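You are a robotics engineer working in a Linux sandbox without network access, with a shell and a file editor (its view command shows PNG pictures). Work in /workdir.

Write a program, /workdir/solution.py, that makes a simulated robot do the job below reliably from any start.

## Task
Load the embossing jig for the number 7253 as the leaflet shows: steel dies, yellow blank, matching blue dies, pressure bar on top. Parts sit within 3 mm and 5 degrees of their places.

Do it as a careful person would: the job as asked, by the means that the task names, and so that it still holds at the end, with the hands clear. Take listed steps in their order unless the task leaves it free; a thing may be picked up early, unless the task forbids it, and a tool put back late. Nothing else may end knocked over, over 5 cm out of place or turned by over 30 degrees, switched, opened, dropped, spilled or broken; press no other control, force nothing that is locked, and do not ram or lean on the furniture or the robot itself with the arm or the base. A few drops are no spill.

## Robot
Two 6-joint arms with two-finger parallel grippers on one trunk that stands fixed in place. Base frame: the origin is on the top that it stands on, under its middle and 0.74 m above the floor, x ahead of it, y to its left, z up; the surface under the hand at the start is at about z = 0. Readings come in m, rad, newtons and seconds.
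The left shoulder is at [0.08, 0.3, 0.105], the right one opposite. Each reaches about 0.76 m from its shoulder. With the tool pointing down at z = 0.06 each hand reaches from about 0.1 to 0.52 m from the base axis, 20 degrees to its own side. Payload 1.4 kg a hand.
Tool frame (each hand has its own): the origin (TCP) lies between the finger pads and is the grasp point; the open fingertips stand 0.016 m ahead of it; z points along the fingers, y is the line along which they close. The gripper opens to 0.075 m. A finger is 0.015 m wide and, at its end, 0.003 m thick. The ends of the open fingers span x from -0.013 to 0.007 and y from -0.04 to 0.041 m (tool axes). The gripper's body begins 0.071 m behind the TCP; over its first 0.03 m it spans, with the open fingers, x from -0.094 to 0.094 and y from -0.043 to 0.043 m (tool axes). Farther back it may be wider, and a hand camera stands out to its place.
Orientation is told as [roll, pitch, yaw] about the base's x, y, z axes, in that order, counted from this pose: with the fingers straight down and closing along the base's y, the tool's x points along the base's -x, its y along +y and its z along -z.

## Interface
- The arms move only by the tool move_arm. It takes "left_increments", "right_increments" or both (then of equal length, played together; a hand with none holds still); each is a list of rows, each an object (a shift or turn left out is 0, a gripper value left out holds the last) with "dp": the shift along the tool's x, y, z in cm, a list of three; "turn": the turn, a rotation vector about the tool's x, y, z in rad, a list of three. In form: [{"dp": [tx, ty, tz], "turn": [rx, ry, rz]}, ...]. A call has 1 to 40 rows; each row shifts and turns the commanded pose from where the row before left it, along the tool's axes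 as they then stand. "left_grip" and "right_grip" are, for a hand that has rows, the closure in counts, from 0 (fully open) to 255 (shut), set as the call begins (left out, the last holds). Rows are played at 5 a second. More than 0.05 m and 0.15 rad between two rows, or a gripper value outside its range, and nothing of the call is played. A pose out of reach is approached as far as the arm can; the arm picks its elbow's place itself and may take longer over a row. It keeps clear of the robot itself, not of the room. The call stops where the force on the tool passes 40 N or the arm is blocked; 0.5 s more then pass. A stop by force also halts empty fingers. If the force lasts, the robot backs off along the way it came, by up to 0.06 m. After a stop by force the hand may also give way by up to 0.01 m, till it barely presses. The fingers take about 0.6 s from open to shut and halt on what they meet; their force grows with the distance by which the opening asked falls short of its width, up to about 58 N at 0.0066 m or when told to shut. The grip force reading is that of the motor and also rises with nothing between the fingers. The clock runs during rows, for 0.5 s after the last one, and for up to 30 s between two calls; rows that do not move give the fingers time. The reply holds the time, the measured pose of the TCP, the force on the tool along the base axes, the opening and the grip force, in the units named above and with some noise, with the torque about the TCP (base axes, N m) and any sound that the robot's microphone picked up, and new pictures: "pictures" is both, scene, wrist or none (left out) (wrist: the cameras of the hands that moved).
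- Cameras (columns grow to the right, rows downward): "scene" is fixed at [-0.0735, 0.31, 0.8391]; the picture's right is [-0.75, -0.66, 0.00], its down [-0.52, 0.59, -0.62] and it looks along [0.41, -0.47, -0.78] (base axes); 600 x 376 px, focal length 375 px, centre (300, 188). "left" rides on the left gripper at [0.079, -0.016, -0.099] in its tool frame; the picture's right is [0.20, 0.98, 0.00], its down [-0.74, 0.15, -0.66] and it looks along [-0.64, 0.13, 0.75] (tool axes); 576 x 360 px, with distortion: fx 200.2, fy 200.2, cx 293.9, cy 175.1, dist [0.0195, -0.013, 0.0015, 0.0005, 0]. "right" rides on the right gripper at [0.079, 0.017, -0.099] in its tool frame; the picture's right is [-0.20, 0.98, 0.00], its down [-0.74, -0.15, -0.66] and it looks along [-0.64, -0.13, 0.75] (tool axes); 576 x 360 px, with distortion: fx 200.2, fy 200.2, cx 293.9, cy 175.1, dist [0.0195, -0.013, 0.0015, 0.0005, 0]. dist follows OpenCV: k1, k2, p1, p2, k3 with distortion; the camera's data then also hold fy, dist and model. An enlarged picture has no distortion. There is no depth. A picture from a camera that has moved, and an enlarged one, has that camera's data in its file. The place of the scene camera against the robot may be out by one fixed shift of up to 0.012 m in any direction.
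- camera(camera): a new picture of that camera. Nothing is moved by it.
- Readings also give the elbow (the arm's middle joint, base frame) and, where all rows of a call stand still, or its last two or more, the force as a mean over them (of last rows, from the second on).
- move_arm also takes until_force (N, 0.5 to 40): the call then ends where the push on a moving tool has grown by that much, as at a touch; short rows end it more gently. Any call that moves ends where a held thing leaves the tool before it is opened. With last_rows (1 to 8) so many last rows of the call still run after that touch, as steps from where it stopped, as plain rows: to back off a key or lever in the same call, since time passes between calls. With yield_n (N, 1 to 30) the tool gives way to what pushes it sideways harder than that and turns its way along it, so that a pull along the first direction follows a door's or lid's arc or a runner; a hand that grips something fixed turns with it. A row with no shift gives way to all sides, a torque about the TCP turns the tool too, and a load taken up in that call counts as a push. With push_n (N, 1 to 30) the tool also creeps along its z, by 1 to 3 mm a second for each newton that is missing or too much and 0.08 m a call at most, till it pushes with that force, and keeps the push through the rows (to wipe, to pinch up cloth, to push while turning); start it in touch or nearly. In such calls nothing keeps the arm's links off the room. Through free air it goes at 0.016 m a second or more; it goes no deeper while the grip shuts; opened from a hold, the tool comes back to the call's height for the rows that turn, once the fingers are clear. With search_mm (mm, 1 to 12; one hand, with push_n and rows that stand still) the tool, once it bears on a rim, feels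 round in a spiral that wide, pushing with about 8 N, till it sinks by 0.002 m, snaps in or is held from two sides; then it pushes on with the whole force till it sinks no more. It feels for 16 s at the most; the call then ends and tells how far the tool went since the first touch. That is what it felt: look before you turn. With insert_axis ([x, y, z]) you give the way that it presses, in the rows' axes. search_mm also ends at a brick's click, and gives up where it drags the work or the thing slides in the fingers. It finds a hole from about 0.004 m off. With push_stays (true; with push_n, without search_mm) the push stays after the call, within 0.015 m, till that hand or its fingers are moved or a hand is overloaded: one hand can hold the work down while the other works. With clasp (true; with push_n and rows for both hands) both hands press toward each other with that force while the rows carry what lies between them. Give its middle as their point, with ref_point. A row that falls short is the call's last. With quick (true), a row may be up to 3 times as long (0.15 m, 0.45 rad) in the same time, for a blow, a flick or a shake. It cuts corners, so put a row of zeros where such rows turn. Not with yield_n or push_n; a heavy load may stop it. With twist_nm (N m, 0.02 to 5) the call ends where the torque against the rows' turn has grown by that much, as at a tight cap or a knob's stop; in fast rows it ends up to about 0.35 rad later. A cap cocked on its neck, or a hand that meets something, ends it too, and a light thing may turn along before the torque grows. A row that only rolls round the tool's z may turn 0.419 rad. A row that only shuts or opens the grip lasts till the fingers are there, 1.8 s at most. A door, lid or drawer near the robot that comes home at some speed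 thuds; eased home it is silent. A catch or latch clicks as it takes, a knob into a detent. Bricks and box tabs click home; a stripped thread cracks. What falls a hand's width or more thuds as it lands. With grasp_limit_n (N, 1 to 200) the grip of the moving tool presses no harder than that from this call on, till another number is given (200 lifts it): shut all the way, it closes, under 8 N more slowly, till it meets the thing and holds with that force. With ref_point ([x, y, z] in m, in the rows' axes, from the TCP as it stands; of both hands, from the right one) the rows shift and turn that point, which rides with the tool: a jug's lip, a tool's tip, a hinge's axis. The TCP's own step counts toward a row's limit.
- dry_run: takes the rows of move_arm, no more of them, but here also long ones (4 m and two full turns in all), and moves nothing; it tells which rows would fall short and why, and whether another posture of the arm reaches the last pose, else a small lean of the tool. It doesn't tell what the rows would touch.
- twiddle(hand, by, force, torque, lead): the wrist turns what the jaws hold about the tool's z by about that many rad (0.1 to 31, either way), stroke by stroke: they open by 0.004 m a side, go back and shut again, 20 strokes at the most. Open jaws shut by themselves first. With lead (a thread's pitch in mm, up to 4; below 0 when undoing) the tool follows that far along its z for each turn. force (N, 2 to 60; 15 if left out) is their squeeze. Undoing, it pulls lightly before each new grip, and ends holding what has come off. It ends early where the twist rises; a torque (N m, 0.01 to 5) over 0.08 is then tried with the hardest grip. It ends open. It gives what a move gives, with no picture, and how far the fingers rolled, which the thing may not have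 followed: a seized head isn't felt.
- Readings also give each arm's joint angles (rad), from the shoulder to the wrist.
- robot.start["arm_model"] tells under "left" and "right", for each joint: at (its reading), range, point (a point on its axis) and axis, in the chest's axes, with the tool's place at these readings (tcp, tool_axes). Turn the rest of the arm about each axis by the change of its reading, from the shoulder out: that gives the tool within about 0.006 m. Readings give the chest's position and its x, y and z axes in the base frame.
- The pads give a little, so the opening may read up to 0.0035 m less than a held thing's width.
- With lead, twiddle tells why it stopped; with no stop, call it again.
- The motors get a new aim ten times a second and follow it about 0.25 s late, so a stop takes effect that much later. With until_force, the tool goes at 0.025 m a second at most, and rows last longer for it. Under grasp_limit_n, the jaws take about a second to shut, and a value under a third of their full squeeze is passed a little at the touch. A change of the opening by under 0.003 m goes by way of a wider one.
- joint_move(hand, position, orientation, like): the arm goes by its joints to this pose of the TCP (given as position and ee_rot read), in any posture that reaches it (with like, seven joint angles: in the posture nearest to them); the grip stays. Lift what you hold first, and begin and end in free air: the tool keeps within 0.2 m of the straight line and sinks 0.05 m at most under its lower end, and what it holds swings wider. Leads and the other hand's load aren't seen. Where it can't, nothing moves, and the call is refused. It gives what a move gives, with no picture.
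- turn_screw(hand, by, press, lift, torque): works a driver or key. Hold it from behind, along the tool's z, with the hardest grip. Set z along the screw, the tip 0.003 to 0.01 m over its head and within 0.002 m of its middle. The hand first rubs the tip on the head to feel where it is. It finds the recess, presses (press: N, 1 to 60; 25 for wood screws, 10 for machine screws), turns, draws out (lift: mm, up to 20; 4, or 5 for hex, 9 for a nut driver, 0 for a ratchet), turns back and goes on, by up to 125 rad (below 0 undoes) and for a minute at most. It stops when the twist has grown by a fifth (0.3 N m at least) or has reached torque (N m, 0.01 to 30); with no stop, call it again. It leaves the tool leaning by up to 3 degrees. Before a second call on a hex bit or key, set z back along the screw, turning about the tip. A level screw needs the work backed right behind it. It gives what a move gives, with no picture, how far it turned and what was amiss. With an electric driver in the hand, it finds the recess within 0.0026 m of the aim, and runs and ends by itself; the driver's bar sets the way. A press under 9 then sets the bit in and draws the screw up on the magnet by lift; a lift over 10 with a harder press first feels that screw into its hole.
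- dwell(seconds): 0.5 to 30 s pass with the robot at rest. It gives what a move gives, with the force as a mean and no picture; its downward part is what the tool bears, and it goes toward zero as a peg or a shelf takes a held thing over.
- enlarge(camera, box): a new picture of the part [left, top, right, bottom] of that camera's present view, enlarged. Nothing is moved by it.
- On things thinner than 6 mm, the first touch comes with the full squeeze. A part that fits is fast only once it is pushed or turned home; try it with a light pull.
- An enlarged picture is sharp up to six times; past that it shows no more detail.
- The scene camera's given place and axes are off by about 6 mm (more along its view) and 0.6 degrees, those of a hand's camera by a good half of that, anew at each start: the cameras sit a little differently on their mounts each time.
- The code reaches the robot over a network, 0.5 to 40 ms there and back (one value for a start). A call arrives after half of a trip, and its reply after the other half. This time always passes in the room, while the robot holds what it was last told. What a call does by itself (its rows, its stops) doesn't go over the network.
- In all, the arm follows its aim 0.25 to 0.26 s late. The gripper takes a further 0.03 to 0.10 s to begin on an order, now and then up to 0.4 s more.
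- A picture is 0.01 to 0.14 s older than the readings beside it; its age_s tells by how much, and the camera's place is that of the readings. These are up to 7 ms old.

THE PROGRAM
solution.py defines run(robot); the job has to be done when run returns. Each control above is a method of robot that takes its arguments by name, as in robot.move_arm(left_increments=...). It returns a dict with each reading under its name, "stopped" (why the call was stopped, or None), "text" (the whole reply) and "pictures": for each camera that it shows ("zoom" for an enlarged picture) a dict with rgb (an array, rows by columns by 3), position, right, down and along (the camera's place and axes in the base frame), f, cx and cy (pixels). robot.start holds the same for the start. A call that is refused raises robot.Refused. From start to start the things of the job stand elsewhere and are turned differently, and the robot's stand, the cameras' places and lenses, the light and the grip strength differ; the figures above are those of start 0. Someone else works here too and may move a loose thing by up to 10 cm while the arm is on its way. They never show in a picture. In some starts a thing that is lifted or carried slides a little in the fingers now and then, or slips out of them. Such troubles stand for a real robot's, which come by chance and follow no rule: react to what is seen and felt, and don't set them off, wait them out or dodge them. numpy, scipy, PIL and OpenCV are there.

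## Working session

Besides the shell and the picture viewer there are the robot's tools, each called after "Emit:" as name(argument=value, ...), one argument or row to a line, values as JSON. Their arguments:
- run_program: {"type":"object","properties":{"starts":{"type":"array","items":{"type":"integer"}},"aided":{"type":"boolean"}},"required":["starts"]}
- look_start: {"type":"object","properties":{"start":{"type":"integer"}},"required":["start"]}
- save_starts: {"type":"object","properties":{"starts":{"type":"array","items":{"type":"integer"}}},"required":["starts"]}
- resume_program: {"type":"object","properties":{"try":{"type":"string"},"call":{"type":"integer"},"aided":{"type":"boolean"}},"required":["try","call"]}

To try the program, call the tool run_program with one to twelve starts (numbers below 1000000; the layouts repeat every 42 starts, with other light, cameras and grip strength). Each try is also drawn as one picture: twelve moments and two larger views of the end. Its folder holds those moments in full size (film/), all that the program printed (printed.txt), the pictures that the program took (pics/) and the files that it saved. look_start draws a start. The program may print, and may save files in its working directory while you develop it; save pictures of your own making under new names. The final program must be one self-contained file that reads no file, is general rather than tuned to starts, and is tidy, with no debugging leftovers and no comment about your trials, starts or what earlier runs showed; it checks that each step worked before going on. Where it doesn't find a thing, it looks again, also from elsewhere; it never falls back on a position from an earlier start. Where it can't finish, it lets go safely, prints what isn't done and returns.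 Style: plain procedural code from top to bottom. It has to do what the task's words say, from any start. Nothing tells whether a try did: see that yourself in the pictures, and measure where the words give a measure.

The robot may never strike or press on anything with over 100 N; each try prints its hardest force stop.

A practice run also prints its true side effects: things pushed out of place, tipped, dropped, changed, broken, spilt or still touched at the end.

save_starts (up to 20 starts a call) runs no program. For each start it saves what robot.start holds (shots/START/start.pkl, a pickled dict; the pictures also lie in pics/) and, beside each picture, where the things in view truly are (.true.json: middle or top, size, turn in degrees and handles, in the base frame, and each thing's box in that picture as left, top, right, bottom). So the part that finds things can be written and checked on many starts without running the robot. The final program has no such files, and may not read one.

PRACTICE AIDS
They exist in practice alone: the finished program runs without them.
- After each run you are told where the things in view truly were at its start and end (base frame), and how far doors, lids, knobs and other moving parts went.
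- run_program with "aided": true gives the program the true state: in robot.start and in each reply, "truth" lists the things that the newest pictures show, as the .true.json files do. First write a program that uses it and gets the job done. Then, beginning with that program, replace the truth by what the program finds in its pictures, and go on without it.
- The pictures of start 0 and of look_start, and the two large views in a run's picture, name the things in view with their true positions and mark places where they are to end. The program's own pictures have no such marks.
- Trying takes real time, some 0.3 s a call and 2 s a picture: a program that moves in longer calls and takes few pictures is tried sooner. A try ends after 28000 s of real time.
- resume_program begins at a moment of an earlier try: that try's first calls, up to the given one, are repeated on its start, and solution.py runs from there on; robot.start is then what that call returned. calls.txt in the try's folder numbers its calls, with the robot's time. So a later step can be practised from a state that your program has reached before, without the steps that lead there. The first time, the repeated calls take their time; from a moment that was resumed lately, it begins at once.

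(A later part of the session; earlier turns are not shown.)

```bash
cd /workdir/dev; cat src/f_run.py
```

```text
# ---------------------------------------------------------------- picking up

ON_PINS = [0.004, 0.004, 0.004, 0.04, 0.04, 0.04]
# Where a part may have got to in the fingers: shifts along the tool's x and z, and a turn about its y.
SLIDES = [(-0.008, 0, 0), (0.008, 0, 0), (0, 0.005, 0)] + [(0, 0, turn) for turn in (-0.15, 0.15, -0.3, 0.3, -0.5, 0.5)]


def sight(bot, hand, name, first=False):
    """Measures a part from close by."""
    guess = bot.things[name]
    view = look(bot, hand, apply(guess, corners(name, 0.025 if first else 0.01)))
    spread, guesses = FALLEN if face_up(guess) != 3 else ON_TABLE if is_level(name, guess) else TUMBLED, [guess]
    if first:
        turns = range(-24, 25, 8) if kind_of(name) in DIES else range(-6, 7, 2)
        guesses = [best_match(view, [name], raised(guess, z), 0.035, turns)[2] for z in (0, -0.012, 0.012)]
    doubt, rings = (0.007, 0) if first else (0.004, 1)
    found = max((fit_around(bot, [view], name, frame, spread, doubt, rings) for frame in guesses),
                key=lambda found: found.quality)
    if not (shows(view, name, found) if first else found.quality > 0.42):
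        forget(bot, name)
        raise Trouble(f'the {name} does not lie where it was seen')
    bot.traces.pop(name, None)
    frame = found.pose
    if first and is_level(name, frame) and face_up(frame) == 3 and name != 'bar':
        frame = learn(bot, hand, name, found, height_under(name, frame))
    bot.things[name] = settled(name, frame, foot_of(name, frame)[2, 3]) if is_level(name, frame) else frame


def squared(name, held):
    """A part's pose in the tool's frame, set square and central between the pads, and how far it may be off that."""
    axis = held[:3, abs(held[1, :3]).argmax()]
    turn = np.cross(axis * np.sign(axis[1]), [0, 1, 0]) * ([0, 0, 1] if name == 'blank' else 1)
    axes, middle = rotation(turn) @ held[:3, :3], (held @ middle_of(name))[:3, 3]
    shifts = [0.04, 0.002, 0.012] if name == 'bar' else [0.006, 0.0007, 0.004]
    turns = [0.04 if name == 'blank' else 0.01, 0.08, 0.01]
    return (pose(axes, middle * [1, 0, 1]) @ inverse(middle_of(name)),
            np.sqrt(np.square([shifts, turns]) @ axes ** 2).ravel())


def check_hold(bot):
    """Gives the held part up for lost if the fingers have closed past its width."""
    held = bot.held
    if held and opening(bot, held.hand) < min(held.span, SIZE[kind_of(held.name)][0]) - 0.008:
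        bot.held, bot.things[held.name] = None, tool_pose(bot, held.hand) @ held.pose
        forget(bot, held.name)
        grip(bot, held.hand, OPEN if tool_pose(bot, held.hand)[2, 3] > 0.1 else held.span + 0.007)
        raise Trouble(f'the {held.name} has slipped out of the fingers')


def see_held(bot, view=None, pinned=False):
    """Measures how the part lies in the fingers; returns whether it could be made out.

    Where the fingers hide the bar's end and hole, it is taken not to have slid along its length.
    """
    check_hold(bot)
    held, tool = bot.held, tool_pose(bot, bot.held.hand)
    views = [view or look(bot, held.hand, apply(tool @ held.pose, corners(held.name, 0.015)))]
    if held.name == 'bar':
        holes, middle = apply(held.pose, [[0, y, SIZE['bar'][2]] for y, _ in HOLES['bar']]), held.pose[:3, 3]
        hole = holes[holes[:, 0].argmin()]
        views += [look(bot, held.hand, apply(tool, [point])) for point in (hole, middle + 0.6 * (middle - hole))]
    hide_stripe(bot, views, held.name)
    guess, spread = squared(held.name, held.pose)
    if pinned and held.name == 'bar':
        spread[1] = 0.0005
    best = fit(views, held.name, tool @ guess, spread, 0.006 if held.name == 'bar' else 0.004, pinned=pinned)
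    others = [held.gripped] * int(best.quality < 0.75 and not (pinned and held.name == 'bar'))
    others += [pose(ry(turn), [0 if pinned else x, 0, z]) @ guess for x, z, turn in SLIDES if best.quality < 0.6]
    for other in others:
        found = fit(views, held.name, tool @ other, spread, 0.005, pinned=pinned)
        best = found if found.quality > best.quality + 0.03 else best
    if best.quality > 0.35:
        along = best.pose[:3, 1]
        if along @ best.error[:3, :3] @ along > 0.004 ** 2 and held.name == 'bar':
            best.pose = shifted(best.pose, along * (along @ (tool @ held.pose - best.pose)[:3, 3]))
        held.pose = inverse(tool) @ best.pose
    return best.quality > 0.35


def push(bot, name, hand, stroke, shift):
    """Pushes a die along the table. The stroke goes in short steps, so that the arm learns the load."""
    planned = bot.things[name]
    park(bot, other_hand(hand))
    over = pose(stroke[0][:3, :3], (planned @ middle_of(name))[:3, 3] + [0, 0, 0.05] - 0.02 * stroke[0][:3, 0])
    travel(bot, hand, within_reach(bot, hand, shifted(over, -0.015 * over[:3, 2])), 0.0)
    sight(bot, hand, name, first=True)
    check_unmoved(bot, name, planned)
    stroke = [shifted(tool, (foot_of(name, bot.things[name]) - foot_of(name, planned))[:3, 3]) for tool in stroke]
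    move(bot, hand, [within_reach(bot, hand, raised(stroke[0], 0.025))], step=0.008)
    lower(bot, hand, raised(stroke[0], 0.001), 0.005)
    bot.things[name] = shifted(bot.things[name], shift)
    forget(bot, name)
    trim = bot.arms[hand].trim
    for tool in stroke[1:]:
        move(bot, hand, [raised(tool, -0.003)], step=0.003)
    bot.arms[hand].trim = trim
    move(bot, hand, [stroke[-2]], step=0.003)
    lift(bot, hand, 0.06)
    grip(bot, hand, OPEN)


def check_unmoved(bot, name, planned):
    frame = bot.things[name]
    turn, height = np.linalg.norm(turn_of(inverse(planned) @ frame)), abs(frame[2, 3] - planned[2, 3])
    if distance(frame, planned) > 0.03 or turn > 0.2 or height > 0.012:
        raise Trouble(f'the {name} does not lie as expected')


def approach(bot, hand, name, grasp):
    """Takes the hand over the part and looks at it."""
    planned = bot.things[name]
    bot.tried.append((name, hand, id(grasp)))
    travel(bot, hand, viewpoint(bot, hand, name, grasp), grasp.wide)
    sight(bot, hand, name, first=True)
    check_unmoved(bot, name, planned)


def drag(bot, name, hand, press, shift):
    """Draws a long part along the table with the shut fingertips pressed on its top, pulling ever harder."""
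    park(bot, other_hand(hand))
    approach(bot, hand, name, press)
    tool = bot.things[name] @ press.tool
    travel(bot, hand, raised(tool, 0.03), 0.0)
    lower(bot, hand, raised(tool, 0.006), 0.008)
    sink(bot, hand, raised(tool, -0.01))
    goal, depth = shifted(tool_pose(bot, hand), shift), 0.016 if name == 'bar' else 0.007
    bot.things[name] = shifted(bot.things[name], shift)
    forget(bot, name)
    for lead in (0.005, 0.02, 0.035, 0.055, 0.08):
        pressed = raised(tool_pose(bot, hand), -depth)
        rest = (goal - pressed)[:3, 3] * [1, 1, 0]
        if rest @ unit(shift) > 0.006:
            move(bot, hand, [pressed, shifted(pressed, rest + lead * unit(shift))], step=0.004, free=False)
    lift(bot, hand, 0.07)
    grip(bot, hand, OPEN)


def pick(bot, hand, name, grasp):
    def above(height):
        return bot.things[name] @ shifted(grasp.tool, height * grasp.up)

    if kind_of(name) not in DIES:
        travel(bot, hand, within_reach(bot, hand, above(0.035)))
        sight(bot, hand, name)
    for height in (0.018 if abs(face_up(bot.things[name])) == 3 else 0.03, 0.001, 0, 0):
        if tool_pose(bot, hand)[2, 3] < above(height)[2, 3] + 0.001:
            move(bot, hand, [above(height + 0.008)], step=0.005)
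        lower(bot, hand, above(height), 0.005, bot.things[name][:3, :3] @ grasp.up)
        sight(bot, hand, name)
        miss = (inverse(bot.things[name]) @ tool_pose(bot, hand) - grasp.tool)[:3, 3]
        high, aside = miss @ grasp.up, np.linalg.norm(np.cross(miss, grasp.up))
        if aside < 0.0035 and -0.003 < high < 0.0015:
            break
    if aside > 0.007 or abs(high) > 0.004:
        bot.tried += [(name, hand, id(other)) for other in grasps(kind_of(name), face_up(bot.things[name]))
                      if other.spot == grasp.spot]
        raise Trouble(f'the fingers have not got down beside the {name}')
    if grasp.shallow:
        sink(bot, hand, above(-0.012))
    in_tool = inverse(tool_pose(bot, hand)) @ bot.things[name]
    grip(bot, hand, 0.0, grasp_limit_n=30 if name == 'blank' else 200)
    if not -min(0.0045, grasp.span / 6) < opening(bot, hand) - grasp.span < 0.003:
        grip(bot, hand, grasp.wide)
        raise Trouble(f'the fingers have missed the {name}')
    if name == 'blank' and is_level(name, bot.things[name]) and bot.things[name][2, 3] > BATTEN / 2:
        stamp(bot.floor, apply(bot.things[name], np.c_[rectangle(0.024, 0.16), np.zeros(4)]), BATTEN)
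    gripped = squared(name, in_tool)[0]
    bot.held = SimpleNamespace(name=name, hand=hand, pose=gripped, gripped=gripped, span=grasp.span, tries=0)
    lift(bot, hand, 0.028)


# ---------------------------------------------------------------- putting down

# Offsets, along the tool's x and y and in units of the part's play, for one attempt on the pins after another.
ATTEMPTS = [(0, 0), (0, 0), (1, 0), (-1, 0), (0, 0), (0, 0.8), (0, -0.8), (2, 0), (-2, 0)]


def let_go(bot, extra):
    """Opens the fingers by a little and takes them up and away; a finger that is under the part is drawn out first."""
    held = bot.held
    move(bot, held.hand, [raised(tool_pose(bot, held.hand), -0.0005)], free=False)
    bot.things[held.name] = tool_pose(bot, held.hand) @ held.pose
    tool = tool_pose(bot, held.hand)
    grip(bot, held.hand, opening(bot, held.hand) + extra * (1 - abs(tool[2, 1])))
    bot.held = None
    if abs(tool[2, 1]) > 0.5:
        move(bot, held.hand, [shifted(tool, -0.025 * tool[:3, 2])], step=0.005)
    lift(bot, held.hand, 0.035)


def set_aside(bot):
    """Puts the held part on a free place of the table from which it can go on to the jig."""
    held, refused = bot.held, []
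    _, tilted, rest = laying(held.name, held.pose)
    for place in resting_places(bot, held.hand, held.name, held.pose)[:200]:
        if len(refused) > 5:
            break
        if any(distance(place, other) < 0.06 for other in refused):
            continue
        tool = place @ tilted @ inverse(held.pose)
        path = route(bot, held.hand, tool_pose(bot, held.hand), raised(tool, 0.035), held.span, held.name, held.pose)
        refused.append(place)
        if not path or not clear_of_robot(bot, held.hand, [path + [tool]], 0.012 - 0.006 * max(held.tries - 4, 0)):
            continue
        travel(bot, held.hand, path[-1])
        see_held(bot)
        tool = place @ tilted @ inverse(held.pose)
        lower(bot, held.hand, raised(tool, 0.01), 0.009)
        sink(bot, held.hand, raised(tool, -0.008))
        if tool_pose(bot, held.hand)[2, 3] > tool[2, 3] + 0.01:
            lift(bot, held.hand, 0.03)
            continue
        let_go(bot, 0.016)
        bot.things[held.name] = settled(held.name, bot.things[held.name] @ inverse(tilted) @ rest, 0)
        return
    raise Trouble(f'there is no free place for the {held.name}')


def see_work(bot, hand, name, frame, doubt):
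    """Measures the jig, with a part at this pose on or over it; returns the view of the part."""
    views = [look(bot, hand, apply(frame, corners(name, 0.018))),
             look(bot, hand, apply(bot.things['jig'], corners('jig', 0.015)))]
    bot.things[name] = frame
    found = fit_around(bot, views, 'jig', bot.things['jig'], [0.015, 0.015, 0.006, 0.02, 0.02, 0.04], doubt)
    if found.quality < 0.45:
        forget(bot, 'jig')
        raise Trouble('the jig does not stand where it was seen')
    bot.traces.pop('jig', None)
    bot.things['jig'] = learn(bot, hand, 'jig', found, FEET) if doubt > 0.005 else found.pose
    views[0].pose = tool_pose(bot, hand) @ bot.arms[hand].mount
    return views[0]


def ends_in_jig(bot, name, frame):
    """Where the holes of a part at this pose, or the blank's edges by the outer pins, lie in the jig's frame."""
    if name == 'blank':
        ends = [(x, y, 0) for y in (0.08, -0.08) for x in (0.0225, -0.0225)]
    else:
        ends = [(0, y, 0) for y, _ in HOLES[kind_of(name)]]
    return apply(inverse(bot.things['jig']) @ frame, ends)


def see_both(bot, doubt=0.004, pinned=False):
    """Measures the jig and the held part; returns the heights of the part's two ends in the jig's frame."""
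    check_hold(bot)
    held = bot.held
    if not see_held(bot, see_work(bot, held.hand, held.name, tool_pose(bot, held.hand) @ held.pose, doubt), pinned):
        raise Trouble(f'the {held.name} cannot be made out in the fingers')
    return ends_in_jig(bot, held.name, tool_pose(bot, held.hand) @ held.pose)[:, 2].reshape(2, -1).min(1)


def pass_tops(bot, slot, top):
    """Steers the held part by sight past the tops of the pins or posts at this height."""
    held = bot.held
    name, hand, play_of = held.name, held.hand, [0.0011 if kind_of(held.name) in DIES else 0.0022, 0.0011]
    for attempt in ATTEMPTS:
        offset = pose(place=tool_pose(bot, hand)[:3, :2] @ np.multiply(attempt, play_of) * [1, 1, 0])
        lower(bot, hand, offset @ over_slot(bot, name, slot, held.pose, top + 0.008), 0.003)
        see_both(bot)
        lower(bot, hand, offset @ over_slot(bot, name, slot, held.pose, top + 0.002), 0.002)
        move(bot, hand, [offset @ over_slot(bot, name, slot, held.pose, top - 0.008)], step=0.002, rest=2, free=False)
        height = see_both(bot, pinned=True).max()
        if height < top - 0.0035:
            return
        lift(bot, hand, top + HOVER - height)
    raise Trouble(f'the {name} does not find its way over the pins')


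def insert(bot, slot):
    """Brings the held part over its pins, lowers it to its seat and lets go."""
    held = bot.held
    travel(bot, held.hand, over_slot(bot, held.name, slot, held.pose))
    see_both(bot, 0.012)
    if slot_for(bot, held.hand, held.name, held.pose, 0.01) is None:
        raise Trouble(f'the {held.name} has turned too far in the fingers')
    for top in tops_for(held.name):
        pass_tops(bot, slot, top)
    for short in (0.003, 0.005, 0.008):
        sink(bot, held.hand, over_slot(bot, held.name, slot, held.pose, slot[2, 3] - 0.001))
        if see_both(bot, pinned=True).mean() < slot[2, 3] + short + 0.003 * (held.name == 'blank'):
            return let_go(bot, 0.007)
        move(bot, held.hand, [raised(tool_pose(bot, held.hand), 0.003)], step=0.002, free=False)
    raise Trouble(f'the {held.name} sticks on the pins')


def sits(bot, hand, name):
    """Whether a part is seen to sit in its place; if so, it is noted as loaded."""
    slot = min(slots(name), key=lambda slot: abs(wrap(yaw_of(inverse(bot.things[name]) @ bot.things['jig'] @ slot))))
    if distance(bot.things[name], bot.things['jig'] @ slot) > 0.02:
        return False
    view = see_work(bot, hand, name, bot.things[name], 0.008)
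    found = max((fit_thing(bot, [view], name, guess, ON_PINS, 0.006, pinned=True)
                 for guess in (bot.things[name], bot.things['jig'] @ slot)), key=lambda found: found.quality)
    off = ends_in_jig(bot, name, found.pose) - ends_in_jig(bot, name, bot.things['jig'] @ slot)
    if found.quality < 0.35 or abs(off).max() > (0.0035 if kind_of(name) in DIES else 0.007):
        return False
    bot.loaded[name] = slot
    del bot.things[name]
    return True


# ---------------------------------------------------------------- the job

def back_off(bot):
    """After a trouble: takes a hand that is low up and away."""
    try:
        check_hold(bot)
    except Trouble as trouble:
        print(f'{trouble}.'.capitalize())
    for hand in HANDS:
        if not bot.arms[hand].parked:
            if tool_pose(bot, hand)[2, 3] < 0.1:
                lift(bot, hand, min(0.12 - tool_pose(bot, hand)[2, 3], 0.06))
            step_clear(bot, hand)


def try_loading(bot, name, goes):
    """One go at taking a part toward its place in the jig; returns whether it sits there."""
    find(bot, 'jig')
    if not bot.held:
        find(bot, name)
        stroke = choose_drag(bot, name) if is_wedged(bot, name) and goes % 3 < 2 else None
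        if stroke:
            drag(bot, name, *stroke)
            return False
        choice = choose_grasp(bot, name)
        awkward = choice is None or (goes < 7 and radius_of(choice[0], bot.things[name]) > FAR)
        stroke = choose_push(bot, name) if awkward and kind_of(name) in DIES else None
        if stroke:
            push(bot, name, *stroke)
            return False
        if choice is None:
            look_again(bot, name, (-1) ** goes)
            raise Trouble(f'no hand can take the {name} where it lies')
        hand, grasp = choice
        approach(bot, hand, name, grasp)
        if sits(bot, hand, name):
            return True
        pick(bot, hand, name, grasp)
    hand, bot.held.tries = bot.held.hand, bot.held.tries + 1
    place = slot_for(bot, hand, name, bot.held.pose) if see_held(bot) and bot.held.tries < 4 else None
    if place is None:
        set_aside(bot)
        return False
    insert(bot, place[1])
    if sits(bot, hand, name):
        return True
    forget(bot, name)
    raise Trouble(f'the {name} does not sit in its place')


def attempt(bot, step, *arguments):
    """Runs a step and returns its result; after a trouble it backs off and returns None."""
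    try:
        return step(bot, *arguments)
    except (Trouble, bot.robot.Refused) as trouble:
        print(f'{trouble}.'.capitalize())
    if step is not back_off:
        attempt(bot, back_off)
    return None


def load(bot, name):
    return any(attempt(bot, try_loading, name, goes) for goes in range(24))


def put_down_anywhere(bot):
    held = bot.held
    sink(bot, held.hand, raised(tool_pose(bot, held.hand), -0.01 - (tool_pose(bot, held.hand) @ held.pose)[2, 3]))
    let_go(bot, 0.016)


def run(robot):
    bot = new_bot(robot)
    if any(attempt(bot, survey) for _ in range(3)):
        for name in ORDER:
            if not load(bot, name):
                break
    for step in (set_aside, put_down_anywhere):
        if bot.held:
            attempt(bot, step)
    for hand in HANDS:
        attempt(bot, park, hand)
    missing = [name for name in ORDER if name not in bot.loaded]
    print('Not done: ' + ', '.join(missing) + '.' if missing else 'The jig is loaded.')
```

```bash
cd /workdir/dev; cat src/d_plan.py
```

```text
# ---------------------------------------------------------------- keeping clear

CELL = 0.004
FLOOR = ground((0.4, 0), (0.6, 1.0), CELL, 0)
GRIPPER = np.array([*product(np.linspace(-0.094, 0.03, 9), np.linspace(-0.045, 0.045, 7), [-0.071]),
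                    *product((0.048, 0.064, 0.08, 0.096), np.linspace(-0.034, 0.034, 5), [-0.083])])
WRIST_MOTOR = np.array([*product((-0.1, -0.065), (-0.03, 0, 0.03), (-0.03, 0.03))])


def cells(points):
    return np.clip(np.round((points[..., :2] - FLOOR[0, 0, :2]) / CELL).astype(np.int32), 0,
                   np.array(FLOOR.shape[1::-1], np.int32) - 1)


def stamp(heights, points, height):
    area = cv2.fillConvexPoly(np.zeros(heights.shape, np.uint8), cv2.convexHull(cells(points)), 1) > 0
    heights[area] = np.maximum(heights[area], height)


def map_floor(bot, views):
    """The heights of all that is not part of the job: low things, the white leaflet, the wall behind the table."""
    table, white = (np.max([cv2.morphologyEx(np.uint8(overhead(view, view.maps[colour], FLOOR) > 0.5),
                                             cv2.MORPH_OPEN, disc(least)) for view in views], 0)
                    for colour, least in (('table', 7), ('white', 1)))
    for name, frame in bot.things.items():
        stamp(table, apply(frame, corners(name, 0.014)), 1)
    other = cv2.morphologyEx(1 - table, cv2.MORPH_OPEN, disc(5))
    sheet = cv2.morphologyEx(other & white, cv2.MORPH_CLOSE, disc(13)) & other & (FLOOR[..., 0] > 0.2)
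    sheet = cv2.dilate(cv2.morphologyEx(sheet, cv2.MORPH_OPEN, disc(23)), disc(61)) & other
    depth = CELL * cv2.distanceTransform(cv2.morphologyEx(sheet, cv2.MORPH_OPEN, disc(15)), cv2.DIST_L2, 3)
    bot.floor = np.float32(np.maximum(0.028 * other, np.minimum(3 * depth, 0.27)))
    labels = cv2.connectedComponents(table)[1]
    top = np.zeros(table.shape)
    stamp(top, FLOOR[labels == 1 + np.bincount(labels.ravel())[1:].argmax()], 1)
    bot.floor[np.maximum.accumulate(top, axis=1) > top] = 1
    for place, radius, height in ((BASE['left'], 0.04, 0.15), (BASE['right'], 0.04, 0.15), (np.zeros(3), 0.03, 0.6)):
        bot.floor[np.linalg.norm(FLOOR[..., :2] - place[:2], axis=2) < radius] = height


def obstacles(bot, without, margin):
    """A map of the heights of all things but these, each widened by the margin."""
    heights = bot.floor.copy()
    frames = {name: frame for name, frame in bot.things.items() if name not in without}
    if 'jig' in frames:
        frames.update({name: frames['jig'] @ seat for name, seat in bot.loaded.items()})
        for x, y, radius, _, top in PINS:
            stamp(heights, apply(frames['jig'], np.c_[rectangle(radius, radius) + [x, y], np.zeros(4)]), FEET + top)
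    for name, frame in frames.items():
        box = apply(frame, corners(name))
        stamp(heights, box, box[:, 2].max() + RELIEF)
    return cv2.dilate(heights, disc(2 * round(margin / CELL) + 1))


def finger_points(width):
    sections = [(0.013, -0.006, 0.003, 0.003), (0.0, -0.013, 0.009, 0.007), (-0.02, -0.02, 0.015, 0.014),
                (-0.045, -0.035, 0.022, 0.025)]
    return [(x, side * (width / 2 + y), z) for z, back, front, thick in sections
            for side in (-1, 1) for x in (back, (back + front) / 2, front) for y in (0, thick)]


def hand_points(hand, tool, width):
    """Points on the fingers, the gripper's body, the camera and the motor that stands out from the wrist."""
    wrist = forward(hand, joints_for(hand, tool) * [1, 1, 1, 1, 0, 0])
    return np.vstack([apply(tool, finger_points(width)), apply(tool, GRIPPER), apply(wrist, WRIST_MOTOR - TOOL)])


def part_points(name):
    width, length, _ = SIZE[kind_of(name)]
    return np.vstack([*ground((0, 0), (width / 2, length / 2), min(width / 4, 0.009), 0), corners(name)])


def value_at(image, points):
    at = cells(points)
    return image[at[..., 1], at[..., 0]]


def clearance(heights, points):
    return (points[:, 2] - value_at(heights, points)).min()


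def within_reach(bot, hand, frame):
    """The pose, drawn toward the arm's base as far as it takes, or else turned till the joints keep off their ends."""
    for pull in np.arange(0, np.clip(radius_of(hand, frame) - 0.15, 0.005, 0.2), 0.005):
        nearer = at_radius(hand, frame, radius_of(hand, frame) - pull)
        if leeway(bot, hand, nearer) > 0.03:
            return nearer
    allowed = frame
    for _ in range(6):
        joints = motor_joints(bot, hand, pose(allowed[:3, :3], frame[:3, 3]))
        errors = joint_errors(bot.model, hand, joints)
        joints = np.clip(joints, LIMITS[:, 0] + np.maximum(-errors, 0.035), LIMITS[:, 1] - np.maximum(errors, 0.035))
        allowed = true_pose(bot.model, hand, joints)
    return allowed


def levelled(tool, held):
    """The tool's pose, tilted so that the part that it holds is level."""
    up = (tool @ held)[:3, 2]
    return pose(rotation(unit(np.cross(up, [0, 0, 1])) * np.arccos(np.clip(up[2], -1, 1))) @ tool[:3, :3], tool[:3, 3])


def upper_hull(values):
    hull = []
    for i, value in enumerate(values):
        while len(hull) > 1 and ((values[hull[-1]] - values[hull[-2]]) * (i - hull[-2])
                                 <= (value - values[hull[-2]]) * (hull[-1] - hull[-2])):
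            hull.pop()
        hull.append(i)
    return np.interp(np.arange(len(values)), hull, values[hull])


def by_joints(hand, first, last):
    count = 2 + int(np.max(abs(last - first) * [25, 25, 25, 15, 15, 10]))
    return [forward(hand, first + s * (last - first)) for s in np.linspace(0, 1, count)]


def route(bot, hand, start, goal, width, name=None, held=None):
    """Poses that take the hand, and a part held level, over the obstacles and no higher; None if there is no way."""
    load = np.zeros((0, 3)) if name is None else apply(held, part_points(name))
    swing = by_joints(hand, joints_for(hand, start), joints_for(hand, goal))
    if name is not None and tilt_of(goal @ held) < 0.1:
        swing = [levelled(frame, held) for frame in swing]
    spare = min(0.012, leeway(bot, hand, start) - 0.004)
    for margin, aside in ((0.02, 0.012), (0.012, 0.008), (0.005, 0.004)):
        heights = obstacles(bot, [name], aside)
        for widest in (1.0, 0.48, 0.42, 0.36, 0.3, 0.24):
            arc = [at_radius(hand, frame, np.clip(radius_of(hand, frame), 0.17, widest)) for frame in swing]
            path = [start] + between(start, arc[0], 0.012, 0.1) + arc[1:] + between(arc[-1], goal, 0.012, 0.1)
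            z = np.array([frame[2, 3] for frame in path])
            lowest = z + margin - [clearance(heights, np.vstack([hand_points(hand, frame, width), apply(frame, load)]))
                                   for frame in path]
            lifts = np.maximum(upper_hull(lowest) - z, 0)
            path = [raised(frame, lift) for frame, lift in zip(path, lifts)]
            if max(lifts[0], lifts[-1]) < 0.07 and all(leeway(bot, hand, frame) > spare for frame in path[1:]):
                return path + [goal]
    return None


def thinned(path, step):
    """The path with poses about a step apart, slower and with a halt at either end."""
    kept = [path[0], path[0]]
    for i, frame in enumerate(path[1:-2], 1):
        stride = step * min(1, 0.3 + 0.15 * min(i, len(path) - 2 - i))
        if distance(kept[-1], frame) > stride or np.linalg.norm(turn_of(inverse(kept[-1]) @ frame)) > 3.5 * stride:
            kept.append(frame)
    return kept + [path[-2], path[-2], path[-1]]


def clear_of_robot(bot, hand, paths, spare):
    """Whether the robot itself lets the arm follow these paths, with so much to spare near its bases and trunk."""
    if bot.arms[hand].adrift:
        anchor(bot, hand)
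    poses = [bot.arms[hand].command]
    for frame in [path[i] for path in paths for i in np.unique(np.linspace(0, len(path) - 1, 20).astype(int))]:
        toward = min([(post - frame[:3, 3]) * [1, 1, 0] for post in (*BASE.values(), np.zeros(3))], key=np.linalg.norm)
        inward = min(spare, 0.2 * distance(frame, paths[0][0]) - 0.004) * (np.linalg.norm(toward) < 0.17)
        if radius_of(hand, frame) < 0.5:
            poses.append(forward(hand, motor_joints(bot, hand, shifted(frame, inward * unit(toward)))))
    rows = [row_to(a, b) for a, b in zip(poses, poses[1:])]
    return not rows or 'fall short' not in bot.robot.dry_run(**{hand + '_increments': rows})['text']


def drawn_in(base, roll=0.0):
    """A high posture close to the arm's base."""
    return np.array([base, -0.45, 1.75, 1.45, 0, roll])


def way_to(bot, hand, goal, width):
    """The route from where the hand is, with what it holds. A parked arm first turns toward the goal."""
    load = (bot.held.name, bot.held.pose) if bot.held and bot.held.hand == hand else ()
    lead = [tool_pose(bot, hand)]
    if bot.arms[hand].parked:
        lead = by_joints(hand, joints_for(hand, lead[0]), drawn_in(joints_for(hand, goal)[0]))
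    path = route(bot, hand, lead[-1], goal, max(opening(bot, hand), width or 0), *load)
    return path and lead[:-1] + path


def travel(bot, hand, goal, width=None):
    path = way_to(bot, hand, goal, width)
    if path is None:
        raise Trouble(f'the {hand} arm has no clear way')
    bot.arms[hand].adrift |= abs(bot.arms[hand].trim).max() > 0.015
    move(bot, hand, thinned(path, 0.016 if bot.held else 0.022), width, step=0.04)


def step_clear(bot, hand):
    """Shifts a raised hand that stands too close to something tall a little way off it."""
    here, name = tool_pose(bot, hand), bot.held.name if bot.held and bot.held.hand == hand else None
    heights, points = obstacles(bot, [name], 0.008), hand_points(hand, here, opening(bot, hand))
    if name:
        points = np.vstack([points, apply(here @ bot.held.pose, part_points(name))])
    if clearance(heights, points) < -0.03:
        for length, angle in product((0.015, 0.03, 0.05), np.arange(8) * np.pi / 4):
            shift = length * rz(angle)[:, 0]
            if clearance(heights, points + shift) > 0 and leeway(bot, hand, shifted(here, shift)) > 0.02:
                return move(bot, hand, [shifted(here, shift)], step=0.008)


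def swing_to(bot, hand, joints):
    """Goes to a posture high above all things by way of the joints; an empty hand opens."""
    start, width = read_joints(bot, hand), None if bot.held and bot.held.hand == hand else OPEN
    path = [start + s * (joints - start) for s in np.linspace(0, 1, 2 + int(8 * abs(joints - start).max()))]
    move(bot, hand, [true_pose(bot.model, hand, q) for q in path[1:]], width, step=0.04, rest=2)


def rise(bot, hand):
    """Draws the hand in and lifts it above all things."""
    if tool_pose(bot, hand)[2, 3] < 0.2 or radius_of(hand, tool_pose(bot, hand)) > 0.3:
        base, roll = read_joints(bot, hand)[[0, 5]]
        joints = drawn_in(base, np.clip(roll, -1.8, 1.8))
        if way_to(bot, hand, forward(hand, joints), None):
            travel(bot, hand, forward(hand, joints))
        else:
            lift(bot, hand, 0.07)
            swing_to(bot, hand, joints)


def park(bot, hand):
    """Takes a hand out of the other one's way and view."""
    if not bot.arms[hand].parked:
        rise(bot, hand)
        swing_to(bot, hand, drawn_in(1.1 * SIDE[hand]))
        bot.arms[hand].parked = True


def other_hand(hand):
    return HANDS[1 - HANDS.index(hand)]


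def nearer_hand(frame):
    return min(HANDS, key=lambda hand: radius_of(hand, frame))


# ---------------------------------------------------------------- choosing grasps and places

FINGERTIP, FINGERTIP_RADIUS, HOVER, FAR = np.array([-0.002, 0, 0.009]), 0.007, 0.016, 0.63


@lru_cache(None)
def grasps(kind, face):
    """The ways to hold a part that has this face up: the tool's pose in the part's frame and how wide it opens.

    The blank is held off its middle, so that the camera sees its end, and the bar tilted so that it sees a hole.
    A snug grasp opens less, for narrow places; a shallow one takes the blank from the bare table.
    """
    foot, (width, length, height) = stance(kind, face)
    die, shifts, found = kind in DIES, {'blank': [0.05], 'bar': [-0.004]}.get(kind, [0, 0.018]), []
    for quarter, pitch, lean, skew, shift, snug, shallow in product(
            (1, 3, 0, 2) if die else (1, 3), (0, 10, -10, 20, -20, 28, 35, -35, 40, 44), (0, 6, -6, 12, -12),
            (0, 15, -15, 30, -30) if die else (0,), shifts, (0, 1), (0, 1) if kind == 'blank' else (0,)):
        across, aside = quarter % 2 == 1, shift - shifts[0]
        if (not across and (skew or aside or lean)) or ((snug or shallow) and (skew or lean)):
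            continue
        span = width / np.cos(np.radians(skew)) + 0.02 * np.tan(np.radians(abs(skew))) if across else length
        wide, slant = min(span + (0.009 if snug else 0.013 if lean else 0.02), OPEN), np.sin(np.radians(abs(lean)))
        low = height - 0.011 if kind == 'bar' else height / 2 - FINGERTIP_RADIUS
        low = max(0.003, 0.0005 + slant * wide / 2, low) + 0.003 * snug
        if kind == 'blank':
            low = -0.001 if shallow else -0.008 - slant * span / 2
        heading = rz(quarter * np.pi / 2)
        axes = heading @ rz(np.radians(skew)) @ rx(np.radians(lean)) @ ry(-np.radians(pitch)) @ DOWN
        tool = foot @ pose(axes, heading @ [-shift, 0, low + FINGERTIP_RADIUS] - axes @ FINGERTIP)
        cost = ((pitch + 2) / 18) ** 2 + abs(lean) / 3 + abs(skew) / 6 + aside / 0.005 + 7 * snug
        cost += (0 if across else 2) + (kind == 'bar') * 3 * ramp(pitch, 10, -10)
        found.append(SimpleNamespace(cost=cost, tool=tool, wide=wide, span=width if across else length, up=foot[:3, 2],
                                     shallow=shallow, spot=(quarter % 2 if die else quarter, skew, shift, snug),
                                     square=face == 3 and not (skew or aside or (lean and kind != 'blank'))))
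    return found


def span_of(name, held):
    return SIZE[kind_of(name)][abs(held[1, :3]).argmax()]


def touching_down(name, held, frame):
    """A held part's pose, moved so that it is over the origin and that it or the fingers touch the table."""
    box, fingers = apply(frame, corners(name)), apply(frame @ inverse(held), finger_points(span_of(name, held)))
    return shifted(frame, -np.r_[box.mean(0)[:2], min(box[:, 2].min(), fingers[:, 2].min() - 0.002)])


def laying(name, held):
    """(cost, pose as it is let go, pose at rest) for putting a held part down with its top as far up as can be.

    A part that was found on its side is tilted till it falls flat; a die found upside down is stood on its side.
    """
    if name == 'bar' and abs(held[1, 2]) > 0.7:
        return 0, touching_down(name, held, pose(ry(0.75 * np.sign(held[2, 0])))), np.eye(4)
    for cost, face, slack in ((0, 3, 0.87), (15, 1, 0.28), (15, -1, 0.28), (30, -3, 0.3), (30, 2, 0.1), (30, -2, 0.1)):
        rest = inverse(stance(name, face)[0])
        tool = rest @ inverse(held)
        pitch = np.arctan2(tool[2, 0], -tool[2, 2])
        excess = pitch - np.clip(pitch, -0.72, 0.72)
        if abs(tool[2, 1]) < 0.4 and abs(excess) < slack:
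            cost += 8 * abs(excess) * (1 + 4 * (face != 3))
            return cost, touching_down(name, held, tool @ pose(ry(-excess)) @ held), rest
    return 60, np.eye(4), np.eye(4)


def tops_for(name):
    """The heights at which a part passes the tops of posts or pins on its way down."""
    return {'bar': [POST_TOP], 'blank': [POST_TOP, PIN_TOP]}.get(name, [PIN_TOP])


def in_jig(name, slot, held):
    """The tool's pose in the jig's frame that seats the part. The blank goes in with the fingertips level."""
    if name == 'blank':
        lean = np.arctan2(held[1, 2], held[1, 0])
        lean = lean - np.pi * round(lean / np.pi)
        slot = raised(slot, SIZE['blank'][0] / 2 * abs(np.sin(lean))) @ pose(ry(lean))
    return slot @ inverse(held)


def slot_for(bot, hand, name, held, spare=0.04):
    """(cost, slot) for the best way to put a part that is held so into the jig, or None."""
    options = []
    for slot in slots(name):
        seated = in_jig(name, slot, held)
        if abs(seated[0 if kind_of(name) in DIES else 1, 1]) < 0.97 or seated[2, 2] > -np.cos(0.53):
            continue
        tool = bot.things['jig'] @ seated
        hover = raised(tool, tops_for(name)[0] - slot[2, 3] + HOVER)
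        room, points = min(leeway(bot, hand, tool), leeway(bot, hand, hover)), hand_points(hand, tool, 0.04)
        if room > spare and clearance(bot.floor, points) > 0.005:
            stretch = ramp(motor_joints(bot, hand, hover)[2], 0.9, 0.65)
            cramped = ramp(radius_of(hand, tool), 0.2, 0.12) + 4 * ramp(base_gap(points), 0.04, 0.01)
            options.append((0.1 / room + 6 * stretch + 2 * cramped, slot))
    return min(options, key=lambda option: option[0], default=None)


def base_gap(points):
    """How far these points keep from the room that the robot guards round each arm's base: a column on a plate."""
    x, y, z = np.vstack([points - base * [1, 1, 0] for base in BASE.values()]).T
    column, plate = [np.hypot(x, y) - 0.066, z - 0.115], [abs(x - 0.015) - 0.03, abs(y) - 0.108, z - 0.055]
    return min(np.max(column, 0).min(), np.max(plate, 0).min())


def pick_cost(bot, hand, name, frame, grasp, heights):
    """What it costs to take a part at this pose with this grasp, or None where that can't be done."""
    tool = frame @ grasp.tool
    room = leeway(bot, hand, tool)
    if room < 0.025 or leeway(bot, hand, raised(tool, 0.022)) < 0.015:
        return None
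    if name == 'blank' and grasp.shallow != (apply(frame, grasp.tool[:3, 3] * [1, 1, 0])[2] < 0.007):
        return None
    points = hand_points(hand, tool, grasp.wide)
    overlap = np.maximum(value_at(heights, points) - points[:, 2] - 0.002 * (points[:, 2] < 0.02), 0)
    if overlap.max() > 0.03:
        return None
    used = bot.tried.count((name, hand, id(grasp)))
    cramped = 40 * ramp(base_gap(points), 0.025, -0.015)
    return (grasp.cost + 0.05 / room + 2 * ramp(radius_of(hand, tool), 0.2, 0.12) + cramped + 3 * used
            + (20 + 500 * overlap.max() + 200 * overlap.sum() if overlap.any() else 0))


def direct_grasps(bot, name):
    """(cost, hand, grasp, slot) for the grasps with which a hand can put the part into the jig."""
    found = []
    for hand, grasp in product(HANDS, grasps(kind_of(name), 3)):
        place = slot_for(bot, hand, name, inverse(grasp.tool)) if grasp.square else None
        if place:
            found.append((place[0], hand, grasp, place[1]))
    return found


def resting_places(bot, hand, name, held):
    """Free places on the table for a held part, best first by how well it can be taken from there to the jig."""
    wide, near = obstacles(bot, [name], 0.045 if name == 'bar' else 0.022), obstacles(bot, [name], 0.004)
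    _, tilted, rest = laying(name, held)
    onward = direct_grasps(bot, name) if face_up(rest) == 3 else [
        (laying(name, inverse(grasp.tool))[0], arm, grasp, None)
        for arm, grasp in product(HANDS, grasps(kind_of(name), face_up(rest)))]
    onward.sort(key=lambda way: way[0] + way[2].cost)
    onward = [way for arm in HANDS for way in [way for way in onward if way[1] == arm][:6]]
    footprint, hold, places = part_points(name), tilted @ inverse(held), []
    width = span_of(name, held) + 0.026 * (1 - abs(hold[2, 1]))
    for x, y, yaw in product(np.arange(0.14, 0.58, 0.03), np.arange(-0.6, 0.61, 0.03), np.arange(12) * np.pi / 6):
        frame = lying(x, y, 0, yaw)
        tool = frame @ hold
        if not 0.2 < radius_of(hand, frame) < 0.56 or clearance(wide, apply(frame, footprint)) < 0:
            continue
        if leeway(bot, hand, raised(tool, 0.04)) < 0.06 or leeway(bot, hand, tool) < 0.06:
            continue
        if clearance(near, hand_points(hand, raised(tool, 0.004), width)) < 0:
            continue
        costs = [(cost, pick_cost(bot, arm, name, frame @ rest, grasp, near)) for cost, arm, grasp, _ in onward
                 if radius_of(arm, frame) < 0.58]
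        cost = min([a + b for a, b in costs if b is not None], default=90)
        places.append((cost + 3 * distance(frame, bot.things[name]) + 2 * distance(frame, bot.things['jig']), frame))
    return [frame for _, frame in sorted(places, key=lambda place: place[0])]


def over_slot(bot, name, slot, held, height=None):
    """The tool's pose that holds the part over its slot at a height in the jig's frame, or clear of the pins."""
    height = tops_for(name)[0] + HOVER if height is None else height
    return raised(bot.things['jig'] @ in_jig(name, slot, held), height - slot[2, 3])


def viewpoint(bot, hand, name, grasp):
    """A pose above a grasp from which the camera sees the whole part."""
    tool = raised(bot.things[name] @ grasp.tool, 0.04 if kind_of(name) in DIES else 0.07)
    if kind_of(name) not in DIES:
        ahead = unit(tool[:3, 0] * [1, 1, 0])
        beyond = apply(inverse(tool) @ bot.things[name], corners(name))[:, 0].max() - 0.04
        tool = shifted(tool, ahead * max(beyond, 0) / (ahead @ tool[:3, 0]))
    gap = clearance(obstacles(bot, [], 0.008), hand_points(hand, tool, grasp.wide))
    return within_reach(bot, hand, raised(tool, np.clip(0.01 - gap, 0, 0.04)))


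def choose_grasp(bot, name):
    """(hand, grasp) to take a part straight on to the jig if that is easy, else by way of the table; or None."""
    frame, heights, options = bot.things[name], obstacles(bot, [name], 0.004), []
    direct = {(hand, id(grasp)): (cost, slot) for cost, hand, grasp, slot in direct_grasps(bot, name)}
    for hand, grasp in product(HANDS, grasps(kind_of(name), face_up(frame))):
        cost = pick_cost(bot, hand, name, frame, grasp, heights) if radius_of(hand, frame) < 0.75 else None
        if cost is not None:
            detour = (40 if name == 'blank' else 6) + laying(name, inverse(grasp.tool))[0]
            onward, slot = direct.get((hand, id(grasp)), (detour, None))
            options.append((cost + onward, hand, grasp, slot))
    doubtful = []
    for _, hand, grasp, slot in sorted(options, key=lambda option: option[0])[:30]:
        tool, held = frame @ grasp.tool, inverse(grasp.tool)
        path = way_to(bot, hand, viewpoint(bot, hand, name, grasp), grasp.wide)
        paths = [path and path + [tool]]
        if path and slot is not None:
            path = route(bot, hand, within_reach(bot, hand, raised(tool, 0.04)), over_slot(bot, name, slot, held),
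                         grasp.span, name, held)
            paths.append(path and path + [over_slot(bot, name, slot, held, slot[2, 3])])
        if all(paths):
            park(bot, other_hand(hand))
            if clear_of_robot(bot, hand, paths, 0.012):
                return hand, grasp
            doubtful.append((hand, grasp, paths))
    for spare, (hand, grasp, paths) in product((0.004, -0.004, -0.015), doubtful):
        if bot.arms[other_hand(hand)].parked and clear_of_robot(bot, hand, paths, spare):
            return hand, grasp
    return None


def pushing(hand, point, roll, tilt):
    """The pose of a tool that leans out from the arm's base, with its shut fingertips low and through this point."""
    axes = rz(np.arctan2(*(point - BASE[hand])[1::-1])) @ ry(-tilt) @ rz(roll) @ DOWN
    return pose(axes, point - axes @ [0, 0, 0.016 - (point[2] - 0.006) / np.cos(tilt)])


def stroke_for(bot, hand, touch, way, length, back, heights):
    """The tool's poses for a push that begins a little way back from the point of touch, or None."""
    for tilt, roll in product(np.arange(0.1, 1.1, 0.03), (1.5, -1.5)):
        first = pushing(hand, touch - back * way, roll, tilt)
        if leeway(bot, hand, at_radius(hand, raised(first, 0.02), radius_of(hand, first) + 0.004)) > 0.04:
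            stroke = [pushing(hand, touch + s * way, roll, tilt) for s in np.arange(-back, length + 0.004, 0.008)]
            points = np.vstack([hand_points(hand, tool, 0) for tool in stroke[::2] + stroke[-1:]])
            points[points[:, 2] > 0.018, 2] -= 0.005
            if clearance(heights, points) > 0 and all(leeway(bot, hand, tool) > 0.04 for tool in stroke):
                return stroke
    return None


def pushes_from(bot, hand, name, frame, heights):
    """(shift, stroke) for the pushes on a long side of a die, aimed a little ahead of its middle."""
    foot, width = foot_of(name, frame), stance(name, face_up(frame))[1][0]
    for side, slant, length in product((-1, 1), np.radians([0, 15, -15, 30, -30]), (0.03, 0.06)):
        way = foot[:3, :3] @ [-side * np.cos(slant), np.sin(slant), 0]
        swept = np.vstack([apply(frame, part_points(name)) + s * length * way for s in np.linspace(0.2, 1, 9)])
        reachable = radius_of(hand, shifted(frame, length * way)) < max(FAR, radius_of(hand, frame))
        if reachable and value_at(heights, swept).max() == 0:
            touch = apply(foot, [side * (width / 2 + 0.006), -0.75 * width * np.tan(slant), 0.012])
            back = 0.012 + 0.016 * max(side * foot[:3, 0] @ unit(touch - BASE[hand]), 0)
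            stroke = stroke_for(bot, hand, touch, way, length, back, heights)
            if stroke:
                yield length * way, stroke


def choose_push(bot, name):
    """(hand, stroke, shift) for the first of the pushes that take a die to where it is easy to grasp, or None."""
    start, heights = bot.things[name], obstacles(bot, [name], 0.004)
    hand = nearer_hand(start)
    plain, wide = [way for way in grasps(kind_of(name), face_up(start)) if way.cost < 5], obstacles(bot, [name], 0.01)
    queue, seen = [(0, 0, start, None)], []
    while queue and len(seen) < 30:
        _, count, frame, first = queue.pop(int(np.argmin([entry[0] for entry in queue])))
        if any(distance(frame, other) < 0.012 for other in seen):
            continue
        seen.append(frame)
        if first and any((pick_cost(bot, hand, name, frame, grasp, wide) or 99) < 12 for grasp in plain):
            return first
        for shift, stroke in pushes_from(bot, hand, name, frame, heights):
            moved = shifted(frame, shift)
            if first or way_to(bot, hand, within_reach(bot, hand, raised(stroke[0], 0.03)), 0):
                queue.append((abs(radius_of(hand, moved) - 0.4) + 0.02 * count, count + 1, moved,
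                              first or (hand, stroke, shift)))
    return None


def is_wedged(bot, name):
    """Whether the blank or the bar leans on something or lies so near the jig that no finger gets down beside it."""
    frame = bot.things[name]
    points = apply(frame, part_points(name))
    gap = (abs(apply(inverse(bot.things['jig']), points)[:, :2]) - np.divide(SIZE['jig'][:2], 2)).max(1).min()
    return (kind_of(name) not in DIES and points[:, 2].min() < 0.008
            and (abs(foot_of(name, frame)[2, 0]) > 0.25 or (is_level(name, frame, 2) and gap < 0.012)))


def ways_out(bot, name):
    """Shifts that take a part off other things, to where the fingers have room beside it; the best come first."""
    foot, points = foot_of(name, bot.things[name]), apply(bot.things[name], part_points(name))
    heights, wide, shifts = obstacles(bot, [name], 0), obstacles(bot, [name], 0.014), []
    free, aside = points[value_at(heights, points) == 0], SIZE[name][0] / 2 + 0.01
    spots = [apply(foot, [(-aside, y, 0), (aside, y, 0)]) for y in ((0.05, -0.05) if name == 'blank' else (0,))]
    for angle, length in product(yaw_of(foot) + np.arange(32) * np.pi / 16, np.arange(0.025, 0.24, 0.015)):
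        shift = length * rz(angle)[:, 0]
        met = sum(np.count_nonzero(value_at(heights, free + s * shift)) for s in np.linspace(0, 1, 9))
        covered, near = (np.sqrt(np.mean(value_at(image, points + shift) > 0)) for image in (heights, wide))
        cramped = all(value_at(wide, spot + shift).any() for spot in spots)
        far = ramp(min(radius_of(hand, shifted(foot, shift)) for hand in HANDS), 0.5, 0.6)
        shifts.append((15 * length + met / 20 + 12 * covered + 3 * near + 6 * cramped + 3 * far, shift))
    return [shift for _, shift in sorted(shifts, key=lambda entry: entry[0])]


def choose_drag(bot, name):
    """(hand, press, shift) to draw the blank or the bar into the open, or None.

    A press is like a grasp. A part that leans is pressed near its upper edge, where it gives way most easily.
    """
    frame, heights = bot.things[name], obstacles(bot, [name], 0.004)
    foot, (width, _, height) = foot_of(name, frame), stance(name, face_up(frame))[1]
    for shift, along, pitch, hand, heading in product(
            ways_out(bot, name)[:40], (0, 0.04, -0.04, 0.08, -0.08), (0.2, 0.6, -0.2),
            sorted(HANDS, key=lambda hand: radius_of(hand, frame)), (1, -1)):
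        axes = rz(yaw_of(foot) + heading * np.pi / 2) @ ry(-pitch) @ DOWN
        touch = apply(foot, [width * np.clip(foot[2, 0], -0.25, 0.25), along, height])
        tool = pose(axes, touch + [0, 0, FINGERTIP_RADIUS] - axes @ FINGERTIP)
        if all(leeway(bot, hand, stop) > 0.05 and clearance(heights, hand_points(hand, stop, 0)) > -0.009
               for stop in (raised(tool, 0.03), tool, shifted(tool, shift))):
            press = SimpleNamespace(tool=inverse(frame) @ tool, wide=OPEN)
            if way_to(bot, hand, viewpoint(bot, hand, name, press), OPEN):
                return hand, press, shift
    return None
```

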